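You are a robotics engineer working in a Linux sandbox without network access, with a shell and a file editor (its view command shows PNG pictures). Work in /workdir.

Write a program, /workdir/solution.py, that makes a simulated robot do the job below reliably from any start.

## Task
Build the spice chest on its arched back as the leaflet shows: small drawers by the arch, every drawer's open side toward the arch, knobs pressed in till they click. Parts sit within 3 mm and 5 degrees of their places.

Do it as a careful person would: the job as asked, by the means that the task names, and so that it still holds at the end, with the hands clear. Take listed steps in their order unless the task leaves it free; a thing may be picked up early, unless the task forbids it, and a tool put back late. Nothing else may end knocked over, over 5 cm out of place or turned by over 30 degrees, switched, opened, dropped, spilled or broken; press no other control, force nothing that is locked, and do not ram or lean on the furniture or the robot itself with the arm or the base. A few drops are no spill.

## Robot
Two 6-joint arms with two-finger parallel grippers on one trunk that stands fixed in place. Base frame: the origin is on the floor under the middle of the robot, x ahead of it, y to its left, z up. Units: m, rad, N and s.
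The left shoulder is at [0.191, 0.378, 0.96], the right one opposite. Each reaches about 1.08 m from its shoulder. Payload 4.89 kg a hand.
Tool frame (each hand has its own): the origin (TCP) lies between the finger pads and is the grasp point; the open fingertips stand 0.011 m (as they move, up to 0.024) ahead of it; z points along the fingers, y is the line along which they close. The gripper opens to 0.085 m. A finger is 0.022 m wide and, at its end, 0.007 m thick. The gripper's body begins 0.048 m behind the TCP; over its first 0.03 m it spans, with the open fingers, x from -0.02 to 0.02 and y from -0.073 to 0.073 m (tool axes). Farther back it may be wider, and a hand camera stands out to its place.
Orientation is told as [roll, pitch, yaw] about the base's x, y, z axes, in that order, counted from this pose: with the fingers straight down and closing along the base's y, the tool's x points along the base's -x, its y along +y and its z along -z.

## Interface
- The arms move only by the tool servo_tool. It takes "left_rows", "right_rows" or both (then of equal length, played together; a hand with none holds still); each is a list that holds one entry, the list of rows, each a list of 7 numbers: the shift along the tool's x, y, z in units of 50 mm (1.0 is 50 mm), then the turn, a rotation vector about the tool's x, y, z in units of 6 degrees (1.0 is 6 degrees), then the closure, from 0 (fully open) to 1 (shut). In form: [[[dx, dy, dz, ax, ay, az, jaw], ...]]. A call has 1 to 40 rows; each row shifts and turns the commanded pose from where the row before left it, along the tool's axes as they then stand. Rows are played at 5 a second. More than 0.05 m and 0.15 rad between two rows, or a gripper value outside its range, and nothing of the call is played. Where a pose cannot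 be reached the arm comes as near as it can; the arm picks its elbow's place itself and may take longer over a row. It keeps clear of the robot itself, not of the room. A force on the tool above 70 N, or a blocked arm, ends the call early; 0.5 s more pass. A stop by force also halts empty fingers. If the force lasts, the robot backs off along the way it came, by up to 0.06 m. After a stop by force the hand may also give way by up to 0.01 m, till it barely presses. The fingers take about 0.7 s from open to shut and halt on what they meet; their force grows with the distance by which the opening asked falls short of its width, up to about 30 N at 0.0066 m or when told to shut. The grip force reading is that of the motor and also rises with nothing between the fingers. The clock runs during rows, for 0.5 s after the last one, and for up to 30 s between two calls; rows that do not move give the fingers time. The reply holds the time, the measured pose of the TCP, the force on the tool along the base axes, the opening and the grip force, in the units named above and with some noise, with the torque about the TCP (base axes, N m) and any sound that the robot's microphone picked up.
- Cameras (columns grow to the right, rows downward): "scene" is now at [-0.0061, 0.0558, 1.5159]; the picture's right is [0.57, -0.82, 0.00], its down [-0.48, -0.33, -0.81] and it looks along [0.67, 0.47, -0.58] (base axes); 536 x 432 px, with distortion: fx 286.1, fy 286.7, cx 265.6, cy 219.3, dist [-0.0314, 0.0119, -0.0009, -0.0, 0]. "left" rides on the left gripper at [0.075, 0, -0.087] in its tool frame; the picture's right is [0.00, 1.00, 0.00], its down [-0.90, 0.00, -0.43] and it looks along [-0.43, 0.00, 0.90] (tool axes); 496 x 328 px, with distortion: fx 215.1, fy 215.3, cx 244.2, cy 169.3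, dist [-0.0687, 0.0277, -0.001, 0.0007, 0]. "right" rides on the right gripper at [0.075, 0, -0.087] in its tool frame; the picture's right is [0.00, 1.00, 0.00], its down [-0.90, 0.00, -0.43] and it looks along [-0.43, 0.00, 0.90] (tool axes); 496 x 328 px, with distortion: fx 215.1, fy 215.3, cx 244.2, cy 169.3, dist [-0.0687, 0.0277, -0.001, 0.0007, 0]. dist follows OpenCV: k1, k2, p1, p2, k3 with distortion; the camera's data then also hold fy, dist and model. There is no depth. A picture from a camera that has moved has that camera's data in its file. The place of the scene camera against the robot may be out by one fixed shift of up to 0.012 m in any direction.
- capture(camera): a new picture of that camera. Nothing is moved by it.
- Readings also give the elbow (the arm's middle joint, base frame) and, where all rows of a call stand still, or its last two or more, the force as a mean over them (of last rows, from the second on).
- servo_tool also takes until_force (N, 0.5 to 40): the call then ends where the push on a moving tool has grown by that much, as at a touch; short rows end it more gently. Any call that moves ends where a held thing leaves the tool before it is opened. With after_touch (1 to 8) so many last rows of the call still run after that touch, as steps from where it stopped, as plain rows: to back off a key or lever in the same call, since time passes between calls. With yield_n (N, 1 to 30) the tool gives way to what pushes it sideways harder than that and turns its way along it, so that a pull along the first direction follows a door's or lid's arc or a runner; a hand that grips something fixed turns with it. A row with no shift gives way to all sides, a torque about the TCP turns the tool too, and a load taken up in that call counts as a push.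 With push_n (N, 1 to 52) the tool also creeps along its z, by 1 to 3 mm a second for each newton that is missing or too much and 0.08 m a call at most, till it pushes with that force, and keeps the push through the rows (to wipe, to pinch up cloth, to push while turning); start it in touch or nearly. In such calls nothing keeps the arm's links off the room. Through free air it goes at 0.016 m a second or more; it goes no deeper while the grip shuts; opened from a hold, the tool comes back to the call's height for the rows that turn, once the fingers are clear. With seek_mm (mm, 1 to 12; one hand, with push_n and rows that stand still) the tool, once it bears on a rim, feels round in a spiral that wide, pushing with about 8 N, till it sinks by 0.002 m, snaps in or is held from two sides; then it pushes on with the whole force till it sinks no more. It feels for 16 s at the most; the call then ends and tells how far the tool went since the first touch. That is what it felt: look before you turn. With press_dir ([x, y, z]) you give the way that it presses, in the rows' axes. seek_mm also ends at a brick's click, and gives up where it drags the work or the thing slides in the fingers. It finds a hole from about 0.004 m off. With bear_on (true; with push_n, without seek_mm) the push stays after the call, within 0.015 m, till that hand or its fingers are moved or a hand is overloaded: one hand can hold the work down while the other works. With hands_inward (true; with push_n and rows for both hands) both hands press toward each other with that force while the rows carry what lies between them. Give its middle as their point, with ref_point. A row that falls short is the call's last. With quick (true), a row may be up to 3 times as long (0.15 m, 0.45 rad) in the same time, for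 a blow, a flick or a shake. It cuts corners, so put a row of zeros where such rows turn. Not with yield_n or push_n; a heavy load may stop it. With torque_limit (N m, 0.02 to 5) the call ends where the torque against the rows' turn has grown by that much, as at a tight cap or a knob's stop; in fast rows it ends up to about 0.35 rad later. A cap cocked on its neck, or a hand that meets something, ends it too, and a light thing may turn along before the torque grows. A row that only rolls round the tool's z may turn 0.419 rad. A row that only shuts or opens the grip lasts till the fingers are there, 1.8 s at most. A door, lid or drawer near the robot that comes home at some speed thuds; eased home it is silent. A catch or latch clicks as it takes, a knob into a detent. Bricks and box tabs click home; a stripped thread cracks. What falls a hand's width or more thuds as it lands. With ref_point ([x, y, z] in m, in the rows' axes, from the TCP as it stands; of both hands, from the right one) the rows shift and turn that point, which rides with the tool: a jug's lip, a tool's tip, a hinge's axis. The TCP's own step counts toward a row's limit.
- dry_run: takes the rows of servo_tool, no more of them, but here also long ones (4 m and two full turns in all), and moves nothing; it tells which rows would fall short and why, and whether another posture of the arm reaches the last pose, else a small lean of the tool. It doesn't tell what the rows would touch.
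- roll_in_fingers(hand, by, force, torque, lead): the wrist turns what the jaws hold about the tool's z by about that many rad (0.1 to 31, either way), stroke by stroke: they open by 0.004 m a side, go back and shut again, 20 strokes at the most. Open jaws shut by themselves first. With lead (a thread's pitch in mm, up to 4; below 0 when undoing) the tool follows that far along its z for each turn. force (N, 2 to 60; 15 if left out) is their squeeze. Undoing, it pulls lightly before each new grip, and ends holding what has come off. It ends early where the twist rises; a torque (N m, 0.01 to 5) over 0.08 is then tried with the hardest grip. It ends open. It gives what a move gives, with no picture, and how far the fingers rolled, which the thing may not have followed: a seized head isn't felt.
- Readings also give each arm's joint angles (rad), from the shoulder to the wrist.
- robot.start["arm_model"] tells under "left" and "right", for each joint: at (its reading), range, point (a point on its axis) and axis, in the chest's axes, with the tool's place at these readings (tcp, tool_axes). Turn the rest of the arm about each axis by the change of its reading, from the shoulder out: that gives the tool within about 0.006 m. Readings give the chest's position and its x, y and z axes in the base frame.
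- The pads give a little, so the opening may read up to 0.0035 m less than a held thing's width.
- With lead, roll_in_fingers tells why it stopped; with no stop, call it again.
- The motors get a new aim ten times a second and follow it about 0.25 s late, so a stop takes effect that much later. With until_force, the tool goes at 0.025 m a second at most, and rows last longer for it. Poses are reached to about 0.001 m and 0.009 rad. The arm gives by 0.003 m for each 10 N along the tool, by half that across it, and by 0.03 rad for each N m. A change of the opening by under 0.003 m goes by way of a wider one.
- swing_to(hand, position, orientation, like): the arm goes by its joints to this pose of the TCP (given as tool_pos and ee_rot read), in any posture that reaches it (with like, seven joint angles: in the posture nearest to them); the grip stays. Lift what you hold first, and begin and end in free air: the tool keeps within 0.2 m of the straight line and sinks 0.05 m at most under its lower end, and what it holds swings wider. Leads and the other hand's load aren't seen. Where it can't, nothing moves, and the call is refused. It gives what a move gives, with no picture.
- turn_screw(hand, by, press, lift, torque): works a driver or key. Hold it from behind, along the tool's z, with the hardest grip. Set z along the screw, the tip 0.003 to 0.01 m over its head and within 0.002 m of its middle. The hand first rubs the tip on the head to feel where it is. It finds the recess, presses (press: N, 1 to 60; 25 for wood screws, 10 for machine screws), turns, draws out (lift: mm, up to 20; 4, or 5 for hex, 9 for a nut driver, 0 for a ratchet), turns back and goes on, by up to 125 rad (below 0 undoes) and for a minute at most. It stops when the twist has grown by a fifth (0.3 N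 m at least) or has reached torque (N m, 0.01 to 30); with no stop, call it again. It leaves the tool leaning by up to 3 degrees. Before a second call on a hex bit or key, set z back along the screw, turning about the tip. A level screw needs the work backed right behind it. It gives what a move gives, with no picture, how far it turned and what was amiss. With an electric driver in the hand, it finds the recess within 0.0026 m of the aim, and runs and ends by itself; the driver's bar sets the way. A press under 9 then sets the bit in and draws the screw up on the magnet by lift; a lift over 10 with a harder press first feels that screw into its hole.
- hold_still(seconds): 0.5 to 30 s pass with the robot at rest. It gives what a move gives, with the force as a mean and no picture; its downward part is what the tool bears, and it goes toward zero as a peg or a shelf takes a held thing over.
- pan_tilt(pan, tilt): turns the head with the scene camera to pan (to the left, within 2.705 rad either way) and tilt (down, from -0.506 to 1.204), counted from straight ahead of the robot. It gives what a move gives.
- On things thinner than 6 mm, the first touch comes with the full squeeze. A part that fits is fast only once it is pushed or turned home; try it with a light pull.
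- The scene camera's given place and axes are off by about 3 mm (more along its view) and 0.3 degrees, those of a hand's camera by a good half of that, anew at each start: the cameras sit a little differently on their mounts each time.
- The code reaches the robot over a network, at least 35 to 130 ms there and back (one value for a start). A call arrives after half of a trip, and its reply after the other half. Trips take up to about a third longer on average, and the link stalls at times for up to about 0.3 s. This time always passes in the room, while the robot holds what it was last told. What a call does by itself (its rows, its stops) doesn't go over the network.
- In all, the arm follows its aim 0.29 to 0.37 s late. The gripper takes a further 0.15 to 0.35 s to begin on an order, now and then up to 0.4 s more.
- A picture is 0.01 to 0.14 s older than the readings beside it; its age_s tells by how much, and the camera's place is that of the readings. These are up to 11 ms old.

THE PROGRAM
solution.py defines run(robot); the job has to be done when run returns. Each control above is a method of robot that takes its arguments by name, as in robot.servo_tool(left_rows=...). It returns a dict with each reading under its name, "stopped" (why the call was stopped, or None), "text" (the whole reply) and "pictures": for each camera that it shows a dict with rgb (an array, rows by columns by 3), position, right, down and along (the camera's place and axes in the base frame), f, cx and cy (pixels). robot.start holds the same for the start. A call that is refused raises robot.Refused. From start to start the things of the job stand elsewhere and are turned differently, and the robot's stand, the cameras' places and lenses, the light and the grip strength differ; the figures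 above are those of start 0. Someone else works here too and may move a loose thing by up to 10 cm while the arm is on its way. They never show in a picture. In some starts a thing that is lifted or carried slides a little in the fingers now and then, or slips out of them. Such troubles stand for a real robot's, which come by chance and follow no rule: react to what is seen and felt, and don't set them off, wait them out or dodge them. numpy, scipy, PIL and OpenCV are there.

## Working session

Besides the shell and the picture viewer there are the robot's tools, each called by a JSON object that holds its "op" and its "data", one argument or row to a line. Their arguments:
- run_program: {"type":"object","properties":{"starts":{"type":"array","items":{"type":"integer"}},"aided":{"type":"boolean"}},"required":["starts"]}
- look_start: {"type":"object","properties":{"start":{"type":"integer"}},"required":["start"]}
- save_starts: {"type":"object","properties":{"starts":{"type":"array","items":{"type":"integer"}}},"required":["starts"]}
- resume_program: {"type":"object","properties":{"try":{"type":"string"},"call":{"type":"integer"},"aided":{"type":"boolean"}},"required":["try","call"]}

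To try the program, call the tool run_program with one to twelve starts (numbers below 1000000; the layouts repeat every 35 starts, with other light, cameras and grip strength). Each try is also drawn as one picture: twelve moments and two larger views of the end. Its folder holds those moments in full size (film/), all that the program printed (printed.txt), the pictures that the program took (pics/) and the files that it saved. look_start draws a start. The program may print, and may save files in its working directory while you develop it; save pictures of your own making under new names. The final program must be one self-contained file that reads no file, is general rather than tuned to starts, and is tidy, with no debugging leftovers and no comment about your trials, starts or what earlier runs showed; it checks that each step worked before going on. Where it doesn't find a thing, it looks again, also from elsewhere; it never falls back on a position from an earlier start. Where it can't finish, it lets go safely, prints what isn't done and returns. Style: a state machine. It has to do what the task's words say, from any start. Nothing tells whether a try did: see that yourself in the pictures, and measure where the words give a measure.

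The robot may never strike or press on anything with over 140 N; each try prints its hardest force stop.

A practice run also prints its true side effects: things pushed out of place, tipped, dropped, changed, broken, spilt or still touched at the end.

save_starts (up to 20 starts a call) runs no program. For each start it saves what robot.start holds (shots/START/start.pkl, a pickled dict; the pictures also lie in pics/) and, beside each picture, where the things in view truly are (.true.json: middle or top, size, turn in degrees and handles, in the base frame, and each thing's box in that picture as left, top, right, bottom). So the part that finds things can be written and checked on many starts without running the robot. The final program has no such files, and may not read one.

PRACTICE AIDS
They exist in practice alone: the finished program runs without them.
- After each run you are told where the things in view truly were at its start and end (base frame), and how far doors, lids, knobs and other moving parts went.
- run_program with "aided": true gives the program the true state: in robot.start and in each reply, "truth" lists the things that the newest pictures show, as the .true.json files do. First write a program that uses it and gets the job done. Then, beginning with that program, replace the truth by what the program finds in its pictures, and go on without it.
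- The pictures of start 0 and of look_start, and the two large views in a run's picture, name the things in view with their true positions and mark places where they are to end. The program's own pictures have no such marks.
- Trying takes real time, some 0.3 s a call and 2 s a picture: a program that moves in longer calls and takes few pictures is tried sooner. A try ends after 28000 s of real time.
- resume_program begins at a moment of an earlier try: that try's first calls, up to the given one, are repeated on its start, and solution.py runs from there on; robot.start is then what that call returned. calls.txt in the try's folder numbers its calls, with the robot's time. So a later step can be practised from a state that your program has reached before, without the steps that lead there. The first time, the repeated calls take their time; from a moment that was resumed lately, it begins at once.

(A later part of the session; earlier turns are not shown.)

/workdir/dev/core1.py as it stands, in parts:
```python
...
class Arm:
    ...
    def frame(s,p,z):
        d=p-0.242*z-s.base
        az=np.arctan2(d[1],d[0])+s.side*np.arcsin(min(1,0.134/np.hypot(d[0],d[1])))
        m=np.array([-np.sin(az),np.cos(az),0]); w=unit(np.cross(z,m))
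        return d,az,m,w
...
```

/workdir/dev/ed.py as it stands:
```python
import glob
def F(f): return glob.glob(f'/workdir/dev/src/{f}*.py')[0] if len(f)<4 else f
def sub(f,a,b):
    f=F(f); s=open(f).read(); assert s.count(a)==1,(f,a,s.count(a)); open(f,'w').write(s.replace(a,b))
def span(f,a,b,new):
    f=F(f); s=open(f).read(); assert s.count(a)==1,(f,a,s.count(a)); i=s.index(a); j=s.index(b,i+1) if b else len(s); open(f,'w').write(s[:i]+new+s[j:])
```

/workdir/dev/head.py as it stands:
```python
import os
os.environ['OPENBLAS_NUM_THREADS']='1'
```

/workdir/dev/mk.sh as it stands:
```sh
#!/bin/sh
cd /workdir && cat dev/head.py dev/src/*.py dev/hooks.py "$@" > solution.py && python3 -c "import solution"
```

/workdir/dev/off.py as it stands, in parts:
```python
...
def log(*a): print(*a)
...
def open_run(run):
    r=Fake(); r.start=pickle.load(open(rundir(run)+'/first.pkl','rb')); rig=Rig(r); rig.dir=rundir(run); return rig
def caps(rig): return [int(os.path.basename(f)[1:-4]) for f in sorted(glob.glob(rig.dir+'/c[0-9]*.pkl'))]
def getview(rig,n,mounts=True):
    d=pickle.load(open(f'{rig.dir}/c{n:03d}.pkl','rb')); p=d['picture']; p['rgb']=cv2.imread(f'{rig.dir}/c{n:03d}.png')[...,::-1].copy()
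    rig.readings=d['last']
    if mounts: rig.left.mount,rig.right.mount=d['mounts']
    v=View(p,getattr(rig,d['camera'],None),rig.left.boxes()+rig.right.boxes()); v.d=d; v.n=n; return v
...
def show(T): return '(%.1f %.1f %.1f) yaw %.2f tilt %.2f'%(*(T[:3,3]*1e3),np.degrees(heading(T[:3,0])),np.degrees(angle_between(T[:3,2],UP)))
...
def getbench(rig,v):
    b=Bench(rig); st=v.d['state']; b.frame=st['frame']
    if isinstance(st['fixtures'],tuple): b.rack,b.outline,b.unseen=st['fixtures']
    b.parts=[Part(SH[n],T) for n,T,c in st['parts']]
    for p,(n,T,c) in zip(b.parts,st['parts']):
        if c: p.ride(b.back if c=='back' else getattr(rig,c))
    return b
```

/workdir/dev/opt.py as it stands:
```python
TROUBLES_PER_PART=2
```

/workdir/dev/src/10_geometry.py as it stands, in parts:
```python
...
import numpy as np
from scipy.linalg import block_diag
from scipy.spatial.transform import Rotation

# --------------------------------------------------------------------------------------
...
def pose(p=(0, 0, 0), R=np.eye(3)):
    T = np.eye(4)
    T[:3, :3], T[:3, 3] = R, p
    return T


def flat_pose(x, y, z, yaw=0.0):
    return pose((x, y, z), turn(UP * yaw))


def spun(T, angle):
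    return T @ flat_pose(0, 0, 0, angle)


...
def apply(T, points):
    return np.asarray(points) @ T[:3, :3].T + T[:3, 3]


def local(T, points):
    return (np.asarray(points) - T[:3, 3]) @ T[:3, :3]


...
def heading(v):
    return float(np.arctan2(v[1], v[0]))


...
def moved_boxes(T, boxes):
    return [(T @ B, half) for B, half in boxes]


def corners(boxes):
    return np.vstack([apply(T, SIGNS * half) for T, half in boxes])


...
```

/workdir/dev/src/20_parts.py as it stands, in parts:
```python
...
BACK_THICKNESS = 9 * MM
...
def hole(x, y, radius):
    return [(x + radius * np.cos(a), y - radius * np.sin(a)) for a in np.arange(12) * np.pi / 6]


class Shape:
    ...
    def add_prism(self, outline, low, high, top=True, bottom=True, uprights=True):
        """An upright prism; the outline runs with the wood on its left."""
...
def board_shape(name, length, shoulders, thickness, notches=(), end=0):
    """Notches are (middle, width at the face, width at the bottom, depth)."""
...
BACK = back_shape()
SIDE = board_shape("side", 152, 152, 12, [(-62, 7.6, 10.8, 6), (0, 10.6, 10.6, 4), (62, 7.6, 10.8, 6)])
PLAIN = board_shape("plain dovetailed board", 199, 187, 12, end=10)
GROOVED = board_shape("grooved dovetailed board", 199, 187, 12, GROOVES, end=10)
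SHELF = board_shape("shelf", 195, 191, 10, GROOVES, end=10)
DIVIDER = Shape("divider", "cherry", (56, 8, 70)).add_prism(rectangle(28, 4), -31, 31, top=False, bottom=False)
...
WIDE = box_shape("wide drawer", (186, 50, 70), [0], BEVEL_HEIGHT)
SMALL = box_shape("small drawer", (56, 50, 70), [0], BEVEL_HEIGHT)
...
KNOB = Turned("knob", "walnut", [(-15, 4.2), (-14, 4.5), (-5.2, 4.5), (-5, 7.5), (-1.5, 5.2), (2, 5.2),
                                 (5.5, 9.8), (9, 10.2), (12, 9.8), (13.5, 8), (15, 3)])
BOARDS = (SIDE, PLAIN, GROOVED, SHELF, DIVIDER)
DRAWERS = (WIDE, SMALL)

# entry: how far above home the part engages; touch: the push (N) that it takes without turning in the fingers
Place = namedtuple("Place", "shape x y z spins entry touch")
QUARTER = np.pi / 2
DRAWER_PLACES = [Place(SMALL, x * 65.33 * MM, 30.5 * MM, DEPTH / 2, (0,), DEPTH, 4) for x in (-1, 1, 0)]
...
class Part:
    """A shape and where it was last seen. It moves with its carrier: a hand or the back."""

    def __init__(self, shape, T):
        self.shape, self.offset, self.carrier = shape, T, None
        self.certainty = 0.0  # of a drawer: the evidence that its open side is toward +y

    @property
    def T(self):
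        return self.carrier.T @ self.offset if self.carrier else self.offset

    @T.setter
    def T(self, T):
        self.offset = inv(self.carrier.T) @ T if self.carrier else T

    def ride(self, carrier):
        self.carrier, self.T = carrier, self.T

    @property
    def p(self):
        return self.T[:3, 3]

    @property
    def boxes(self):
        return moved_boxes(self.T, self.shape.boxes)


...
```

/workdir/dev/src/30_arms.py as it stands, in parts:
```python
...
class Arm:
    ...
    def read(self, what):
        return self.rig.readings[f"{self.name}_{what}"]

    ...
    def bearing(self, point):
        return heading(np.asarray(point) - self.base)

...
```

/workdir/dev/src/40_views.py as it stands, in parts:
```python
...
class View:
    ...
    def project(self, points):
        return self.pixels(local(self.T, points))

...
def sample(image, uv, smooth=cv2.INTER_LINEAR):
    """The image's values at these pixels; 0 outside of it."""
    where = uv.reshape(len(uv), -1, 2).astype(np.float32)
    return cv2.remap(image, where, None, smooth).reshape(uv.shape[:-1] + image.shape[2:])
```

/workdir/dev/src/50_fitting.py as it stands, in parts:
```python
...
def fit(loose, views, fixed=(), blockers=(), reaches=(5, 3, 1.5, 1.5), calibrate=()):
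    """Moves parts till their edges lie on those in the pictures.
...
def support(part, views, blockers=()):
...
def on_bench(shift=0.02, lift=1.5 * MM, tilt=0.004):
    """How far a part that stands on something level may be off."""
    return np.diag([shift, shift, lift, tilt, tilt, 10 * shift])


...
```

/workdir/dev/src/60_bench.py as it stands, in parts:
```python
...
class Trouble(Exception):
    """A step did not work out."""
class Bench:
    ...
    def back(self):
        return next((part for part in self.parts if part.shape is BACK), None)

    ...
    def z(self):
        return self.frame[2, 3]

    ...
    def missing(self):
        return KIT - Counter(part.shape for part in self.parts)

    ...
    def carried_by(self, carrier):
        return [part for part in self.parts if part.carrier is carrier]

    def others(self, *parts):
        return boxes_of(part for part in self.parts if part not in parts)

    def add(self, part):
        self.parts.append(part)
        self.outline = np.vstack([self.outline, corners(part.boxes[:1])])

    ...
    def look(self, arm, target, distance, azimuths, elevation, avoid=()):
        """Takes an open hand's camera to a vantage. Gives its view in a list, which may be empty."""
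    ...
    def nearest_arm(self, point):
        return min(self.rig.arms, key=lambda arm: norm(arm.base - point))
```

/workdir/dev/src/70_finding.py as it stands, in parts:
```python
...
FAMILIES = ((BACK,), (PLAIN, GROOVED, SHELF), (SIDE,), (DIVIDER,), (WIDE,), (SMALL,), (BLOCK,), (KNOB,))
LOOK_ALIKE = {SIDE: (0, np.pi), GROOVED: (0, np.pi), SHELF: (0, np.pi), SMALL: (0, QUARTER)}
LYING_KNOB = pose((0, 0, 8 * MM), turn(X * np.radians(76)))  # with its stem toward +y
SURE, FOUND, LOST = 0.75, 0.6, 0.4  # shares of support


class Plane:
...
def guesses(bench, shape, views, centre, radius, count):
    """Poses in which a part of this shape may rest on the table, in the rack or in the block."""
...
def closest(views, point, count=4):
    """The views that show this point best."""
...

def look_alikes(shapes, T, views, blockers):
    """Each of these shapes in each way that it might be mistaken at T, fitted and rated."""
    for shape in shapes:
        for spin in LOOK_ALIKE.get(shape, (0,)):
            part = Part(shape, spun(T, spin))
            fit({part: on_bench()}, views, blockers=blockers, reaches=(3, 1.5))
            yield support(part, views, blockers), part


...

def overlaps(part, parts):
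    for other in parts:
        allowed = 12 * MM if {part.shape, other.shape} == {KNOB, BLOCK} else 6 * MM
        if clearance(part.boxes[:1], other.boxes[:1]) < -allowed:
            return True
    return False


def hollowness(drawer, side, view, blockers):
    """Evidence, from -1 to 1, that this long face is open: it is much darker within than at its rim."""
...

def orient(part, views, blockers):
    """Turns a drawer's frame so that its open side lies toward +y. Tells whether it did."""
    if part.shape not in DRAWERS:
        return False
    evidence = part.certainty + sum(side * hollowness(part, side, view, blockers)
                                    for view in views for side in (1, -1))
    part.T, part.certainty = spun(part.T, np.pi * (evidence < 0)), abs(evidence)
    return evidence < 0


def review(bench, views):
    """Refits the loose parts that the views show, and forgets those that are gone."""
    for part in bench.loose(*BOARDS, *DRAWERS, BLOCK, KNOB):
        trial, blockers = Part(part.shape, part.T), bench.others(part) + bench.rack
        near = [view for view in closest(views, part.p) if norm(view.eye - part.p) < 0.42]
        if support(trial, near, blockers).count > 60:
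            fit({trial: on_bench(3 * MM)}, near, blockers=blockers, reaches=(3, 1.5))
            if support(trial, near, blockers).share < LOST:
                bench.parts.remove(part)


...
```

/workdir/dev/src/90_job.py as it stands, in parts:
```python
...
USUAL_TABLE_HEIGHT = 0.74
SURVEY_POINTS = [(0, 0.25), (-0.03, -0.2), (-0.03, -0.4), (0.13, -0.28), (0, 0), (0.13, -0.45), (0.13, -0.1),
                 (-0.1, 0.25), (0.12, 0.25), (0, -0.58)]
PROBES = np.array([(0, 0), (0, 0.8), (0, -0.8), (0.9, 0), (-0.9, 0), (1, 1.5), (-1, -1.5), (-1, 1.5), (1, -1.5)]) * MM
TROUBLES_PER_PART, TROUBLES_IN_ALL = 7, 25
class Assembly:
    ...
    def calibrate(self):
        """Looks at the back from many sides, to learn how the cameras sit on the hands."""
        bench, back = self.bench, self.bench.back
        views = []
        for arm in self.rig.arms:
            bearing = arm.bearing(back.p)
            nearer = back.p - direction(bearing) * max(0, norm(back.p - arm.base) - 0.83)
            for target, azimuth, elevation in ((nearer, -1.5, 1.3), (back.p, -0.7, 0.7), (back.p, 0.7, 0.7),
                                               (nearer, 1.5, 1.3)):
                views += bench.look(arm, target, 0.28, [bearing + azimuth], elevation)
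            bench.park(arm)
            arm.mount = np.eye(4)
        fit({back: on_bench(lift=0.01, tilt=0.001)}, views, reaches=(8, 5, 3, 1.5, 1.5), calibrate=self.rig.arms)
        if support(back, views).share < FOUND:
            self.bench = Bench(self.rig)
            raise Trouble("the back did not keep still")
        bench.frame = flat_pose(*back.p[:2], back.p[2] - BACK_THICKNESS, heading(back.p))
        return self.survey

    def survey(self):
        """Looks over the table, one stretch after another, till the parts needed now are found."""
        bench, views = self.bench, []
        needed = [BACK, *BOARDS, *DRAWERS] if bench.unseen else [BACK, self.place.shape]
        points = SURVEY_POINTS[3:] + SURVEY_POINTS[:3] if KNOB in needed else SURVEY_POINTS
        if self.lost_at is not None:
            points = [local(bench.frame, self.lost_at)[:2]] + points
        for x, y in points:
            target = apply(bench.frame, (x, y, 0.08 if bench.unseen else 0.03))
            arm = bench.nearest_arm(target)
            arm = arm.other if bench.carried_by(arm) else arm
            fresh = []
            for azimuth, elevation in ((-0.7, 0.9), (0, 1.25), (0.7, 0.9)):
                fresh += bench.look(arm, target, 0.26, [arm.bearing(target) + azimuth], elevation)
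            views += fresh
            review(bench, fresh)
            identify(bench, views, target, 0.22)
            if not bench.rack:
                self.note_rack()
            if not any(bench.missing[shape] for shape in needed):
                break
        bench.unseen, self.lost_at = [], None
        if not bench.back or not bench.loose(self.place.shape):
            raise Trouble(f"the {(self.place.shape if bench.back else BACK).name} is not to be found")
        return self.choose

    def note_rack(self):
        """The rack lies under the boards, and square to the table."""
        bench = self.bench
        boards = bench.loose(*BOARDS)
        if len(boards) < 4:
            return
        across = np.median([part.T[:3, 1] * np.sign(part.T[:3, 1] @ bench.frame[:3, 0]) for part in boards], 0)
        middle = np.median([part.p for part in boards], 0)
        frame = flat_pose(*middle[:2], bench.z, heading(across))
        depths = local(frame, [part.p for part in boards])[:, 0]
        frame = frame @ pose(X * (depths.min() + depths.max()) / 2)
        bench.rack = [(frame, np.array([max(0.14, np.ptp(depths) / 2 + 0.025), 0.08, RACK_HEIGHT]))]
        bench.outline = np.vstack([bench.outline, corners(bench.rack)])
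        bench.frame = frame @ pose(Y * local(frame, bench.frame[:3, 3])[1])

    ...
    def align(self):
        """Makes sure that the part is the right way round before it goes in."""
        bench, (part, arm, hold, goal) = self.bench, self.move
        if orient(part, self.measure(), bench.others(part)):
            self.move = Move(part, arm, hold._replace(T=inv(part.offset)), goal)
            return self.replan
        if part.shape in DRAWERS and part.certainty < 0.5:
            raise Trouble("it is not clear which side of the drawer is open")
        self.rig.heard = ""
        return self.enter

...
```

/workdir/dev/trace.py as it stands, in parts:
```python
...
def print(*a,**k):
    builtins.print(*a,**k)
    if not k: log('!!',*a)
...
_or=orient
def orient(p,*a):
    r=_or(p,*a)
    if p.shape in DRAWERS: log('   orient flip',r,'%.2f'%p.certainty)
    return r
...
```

View /workdir/v/a.png

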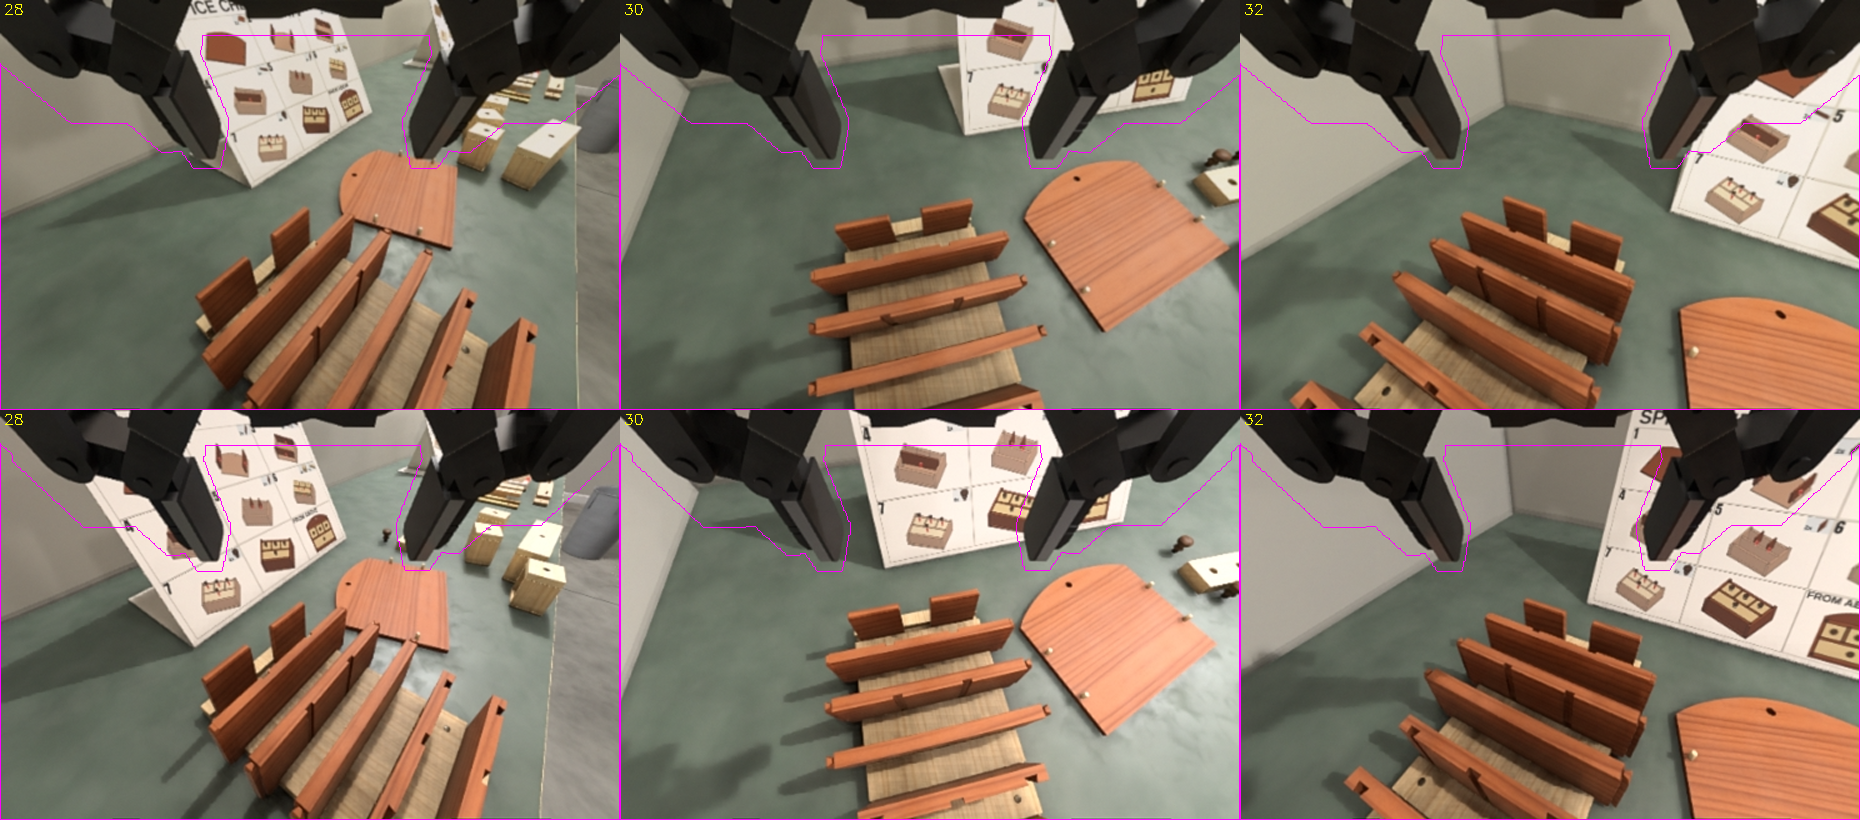

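```bash
cd /workdir && python3 - <<'E'
exec(open('dev/ed.py').read())
sub('10','from scipy.linalg import block_diag\n','from scipy.linalg import block_diag\nfrom scipy.optimize import linear_sum_assignment\n')
sub('20','''SIDE = board_shape("side", 152, 152, 12, [(-62, 7.6, 10.8, 6), (0, 10.6, 10.6, 4), (62, 7.6, 10.8, 6)])
''','''SIDE = board_shape("side", 152, 152, 12, [(-62, 7.6, 10.8, 6), (0, 10.6, 10.6, 4), (62, 7.6, 10.8, 6)])
SIDE.add_prism(hole(-31, 0, 3.4), -35, -20, top=False, uprights=False)
SIDE.add_prism(hole(31, 0, 3.4), -35, -20, top=False, uprights=False)
''')
sub('20','''DRAWERS = (WIDE, SMALL)
''','''DRAWERS = (WIDE, SMALL)
# The ways round that a part's box looks the same: as it is, and turned over about x, y and z.
FLIPS = [np.diag([*signs, 1.0]) for signs in ((1, 1, 1), (1, -1, -1), (-1, 1, -1), (-1, -1, 1))]
WRONG_FLIPS = {SIDE: [1, 2, 3], GROOVED: [1, 3], SHELF: [1, 3], WIDE: [1, 2, 3], SMALL: [1, 2, 3]}
''')
sub('20','''        self.certainty = 0.0  # of a drawer: the evidence that its open side is toward +y
''','''        self.evidence = np.zeros(len(FLIPS))  # for each way round that it may be
''')
sub('20','''    @property
    def boxes(self):
        return moved_boxes(self.T, self.shape.boxes)
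''','''    @property
    def boxes(self):
        return moved_boxes(self.T, self.shape.boxes)

    @property
    def certainty(self):
        """How much more speaks for the part being this way round than any wrong one."""
        return self.evidence[0] - self.evidence[WRONG_FLIPS.get(self.shape, [])].max(initial=-np.inf)
''')
sub('70','LOOK_ALIKE = {SIDE: (0, np.pi), GROOVED: (0, np.pi), SHELF: (0, np.pi), SMALL: (0, QUARTER)}\n','LOOK_ALIKE = {SIDE: (0, np.pi), GROOVED: (0, np.pi), SHELF: (0, np.pi), SMALL: (0, QUARTER)}\n')
span('70','def look_alikes(','def overlaps','''def best_spin(shape, T, views, blockers):
    """A part of this shape near T, turned the way that fits best, and its support."""
    rated = []
    for spin in LOOK_ALIKE.get(shape, (0,)):
        part = Part(shape, spun(T, spin))
        fit({part: on_bench()}, views, blockers=blockers, reaches=(3, 1.5))
        rated.append((part, support(part, views, blockers)))
    return max(rated, key=lambda pair: pair[1].score)


def identify(bench, views, centre, radius, families=FAMILIES):
    """Adds to the bench the missing parts that the views show near the centre."""
    for family in families:
        shapes = [shape for shape in family for _ in range(bench.missing[shape])]
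        if not shapes:
            continue
        rated, blockers = [], bench.others() + bench.rack
        for T in guesses(bench, shapes[0], closest(views, centre), centre, radius, len(shapes) + 2):
            rough, near = Part(shapes[0], T), closest(views, T[:3, 3])
            fit({rough: on_bench()}, near, blockers=blockers, reaches=(5, 2.5))
            if sum(sample(view.free, view.project(corners(rough.boxes))).mean() for view in near) > 1.7:
                kinds = {shape: best_spin(shape, rough.T, near, blockers) for shape in set(shapes)}
                rated.append((*max(kinds.values(), key=lambda pair: pair[1].score), kinds))
        found = {}
        for part, seen, kinds in sorted(rated, key=lambda entry: -entry[1].score):
            if seen.share > FOUND and seen.score > 10 and not overlaps(part, bench.parts + list(found)):
                found[part] = [kinds[shape] for shape in shapes]
        table = list(found.values())
        scores = np.reshape([[seen.score for _, seen in row] for row in table], (-1, len(shapes)))
        for row, column in zip(*linear_sum_assignment(-scores)):
            bench.add(table[row][column][0])
            orient(table[row][column][0], views, blockers)


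''')
span('70','def orient(','def review','''def orient(part, views, blockers):
    """Turns the part's frame the way round that its grooves, holes and open side show. Tells whether it did."""
    if part.shape not in WRONG_FLIPS:
        return False
    for i, flip in enumerate(FLIPS):
        trial = Part(part.shape, part.T @ flip)
        part.evidence[i] += support(trial, views, blockers).score
        if part.shape in DRAWERS:
            part.evidence[i] += 20 * sum(side * hollowness(trial, side, view, blockers)
                                         for view in views for side in (1, -1))
    if part.certainty >= 0:
        return False
    best = max(WRONG_FLIPS[part.shape], key=lambda i: part.evidence[i] + FLIPS[i][2, 2])
    part.T, part.evidence = part.T @ FLIPS[best], part.evidence[np.arange(4) ^ best]
    return True


''')
sub('70','''            bench.add(table[row][column][0])
            orient(table[row][column][0], views, blockers)
''','''            part = table[row][column][0]
            bench.add(part)
            orient(part, closest(views, part.p), bench.others(part) + bench.rack)
''')
span('90','SURVEY_POINTS = ','PROBES = ','''# Where to look, from the middle of the kit, and for what first.
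SURVEY = {(-0.03, 0.25): BOARDS, (-0.12, 0.25): BOARDS, (0.07, 0.25): BOARDS,
          (-0.05, -0.2): DRAWERS, (-0.05, -0.4): DRAWERS,
          (0.12, -0.2): (KNOB,), (0.12, -0.38): (KNOB,), (0, 0): (BACK,), (0.13, -0.05): (), (0, -0.56): (),
          (-0.13, -0.05): (), (0, 0.42): ()}
''')
sub('90','''        bench.frame = flat_pose(*back.p[:2], back.p[2] - BACK_THICKNESS, heading(back.p))
''','''        frame = flat_pose(*back.p[:2], back.p[2] - BACK_THICKNESS, heading(back.p))
        bench.frame = frame @ pose(X * local(frame, bench.frame[:3, 3])[0])
''')
span('90','        points = SURVEY_POINTS[3:]','        bench.unseen, self.lost_at = [], None','''        points = dict(SURVEY)
        if self.lost_at is not None:
            points = {tuple(local(bench.frame, self.lost_at)[:2]): needed, **points}
        while points and any(bench.missing[shape] for shape in needed):
            wanted = set(needed) & set(bench.missing)
            point = max(points, key=lambda point: not wanted.isdisjoint(points[point]))
            del points[point]
            target = apply(bench.frame, (*point, 0.04))
            arm = bench.nearest_arm(target)
            arm = arm.other if bench.carried_by(arm) else arm
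            fresh = []
            for azimuth, elevation in ((-0.7, 0.9), (0, 1.25), (0.7, 0.9)):
                fresh += bench.look(arm, target, 0.3 if bench.unseen else 0.25, [arm.bearing(target) + azimuth], elevation)
            views += fresh
            review(bench, fresh)
            identify(bench, views, target, 0.22)
            if not bench.rack:
                self.note_rack()
''')
sub('90','''        if len(boards) < 4:
''','''        if len(boards) < 6:
''')
sub('90','''        if part.shape in DRAWERS and part.certainty < 0.5:
            raise Trouble("it is not clear which side of the drawer is open")
''','''        if part.certainty < CERTAIN:
            raise Trouble(f"it is not clear which way round the {part.shape.name} is")
''')
sub('70','  # shares of support\n','  # shares of support\nCERTAIN = 5  # evidence, in edge samples\n')
sub('/workdir/dev/trace.py',"if p.shape in DRAWERS: log('   orient flip',r,'%.2f'%p.certainty)","if p.shape in WRONG_FLIPS: log('   orient flip',r,p.evidence-p.evidence[0],show(p.T))")
E
cat > dev/smoke.py <<'E'
exec(open('/workdir/dev/off.py').read())
for d in sys.argv[1:] or ['017_start1']:
    rig=open_run(d.split('/')[-1]); ns=caps(rig); vs=[getview(rig,n) for n in ns[11:14]]; b=getbench(rig,vs[0])
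    identify(b,vs,apply(b.frame,(0,.25,.08)),.22)
    if len(ns)>19:
        vs=[getview(rig,n) for n in ns[14:20]]; identify(b,vs,apply(b.frame,(-.05,-.3,.08)),.3)
    ps=sorted(b.parts[1:],key=lambda p:(p.shape not in BOARDS,p.p[0]))
    print(d[5:],*[f'{p.shape.name[:4]}{round(np.degrees(heading(p.T[:3,0])))}'+('U' if p.T[2,2]<0 else '')+(str((p.evidence[0]-p.evidence[1:]).round().astype(int)) if p.shape in WRONG_FLIPS else '') for p in ps])
E
python3 dev/smoke.py runs/017* runs/015*
```

```text
017_start1 plai90 groo90[6 0 6] shel-90[32  0 32] divi90 divi90
017_start11 side90[44 11 34] plai90 groo90[56  0 56] shel-90[29  0 29] divi90 divi90
017_start13 side90[86 14 72] groo90[51  0 51] shel-90[24  0 24] divi90 divi90
017_start15 side90[54 22 33] side90[98  7 90] plai90 groo90[75  0 75] shel-90[19 -3 22] divi90 divi90
017_start16 side90[70 12 58] plai90 groo90[59 -1 60] shel-90[21  1 21] divi90 divi90
017_start17 side90[106   7  99] plai90 groo90[53  0 53] shel-90[23  0 23] divi90 divi90
017_start19 side90[83 10 73] plai90 groo90[57  0 56] shel-90[33  0 33] divi90 divi90
017_start2 plai90 groo90[16  0 16] shel-90[43  0 43] divi90 divi90
017_start4 plai90 groo90[73  0 73] shel-90[38  0 37] divi90 divi90
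017_start5 plai90 groo90[72  0 72] shel-90[37  0 37] divi90 divi90
015_start10 side90[98 17 81] side90[157   3 154] plai90 groo90[77  0 77] shel-90[23  0 22] divi90 divi90 wide-91[310 310   0] smal-53[176 152  24] smal-84[185 163  23] smal-147[136 110  30] knob89 knob121 knob69 knob111 knob101
015_start14 side90[55 19 36] side90[68 10 58] plai90 groo90[80  0 80] shel-90[26  0 26] divi90 divi90 smal113[135 135   0] wide-104[297 294   3] smal-161[159 132  27] smal90[ 81 128  18] knob94 knob131 knob107 knob68 knob80
015_start3 plai90 groo90[53  1 53] shel-90[36  0 36] divi90 divi90 wide85[201 201   0] smal99[81 81  0] smal152[154 172  19] smal177[139 154  16] knob-138 knob90 knob61 knob112 knob103
```

```bash
cd /workdir
dev/mk.sh dev/trace.py dev/opt.py; python3 -m pyflakes solution.py 2>/dev/null | head
```

```text
(no output)
```

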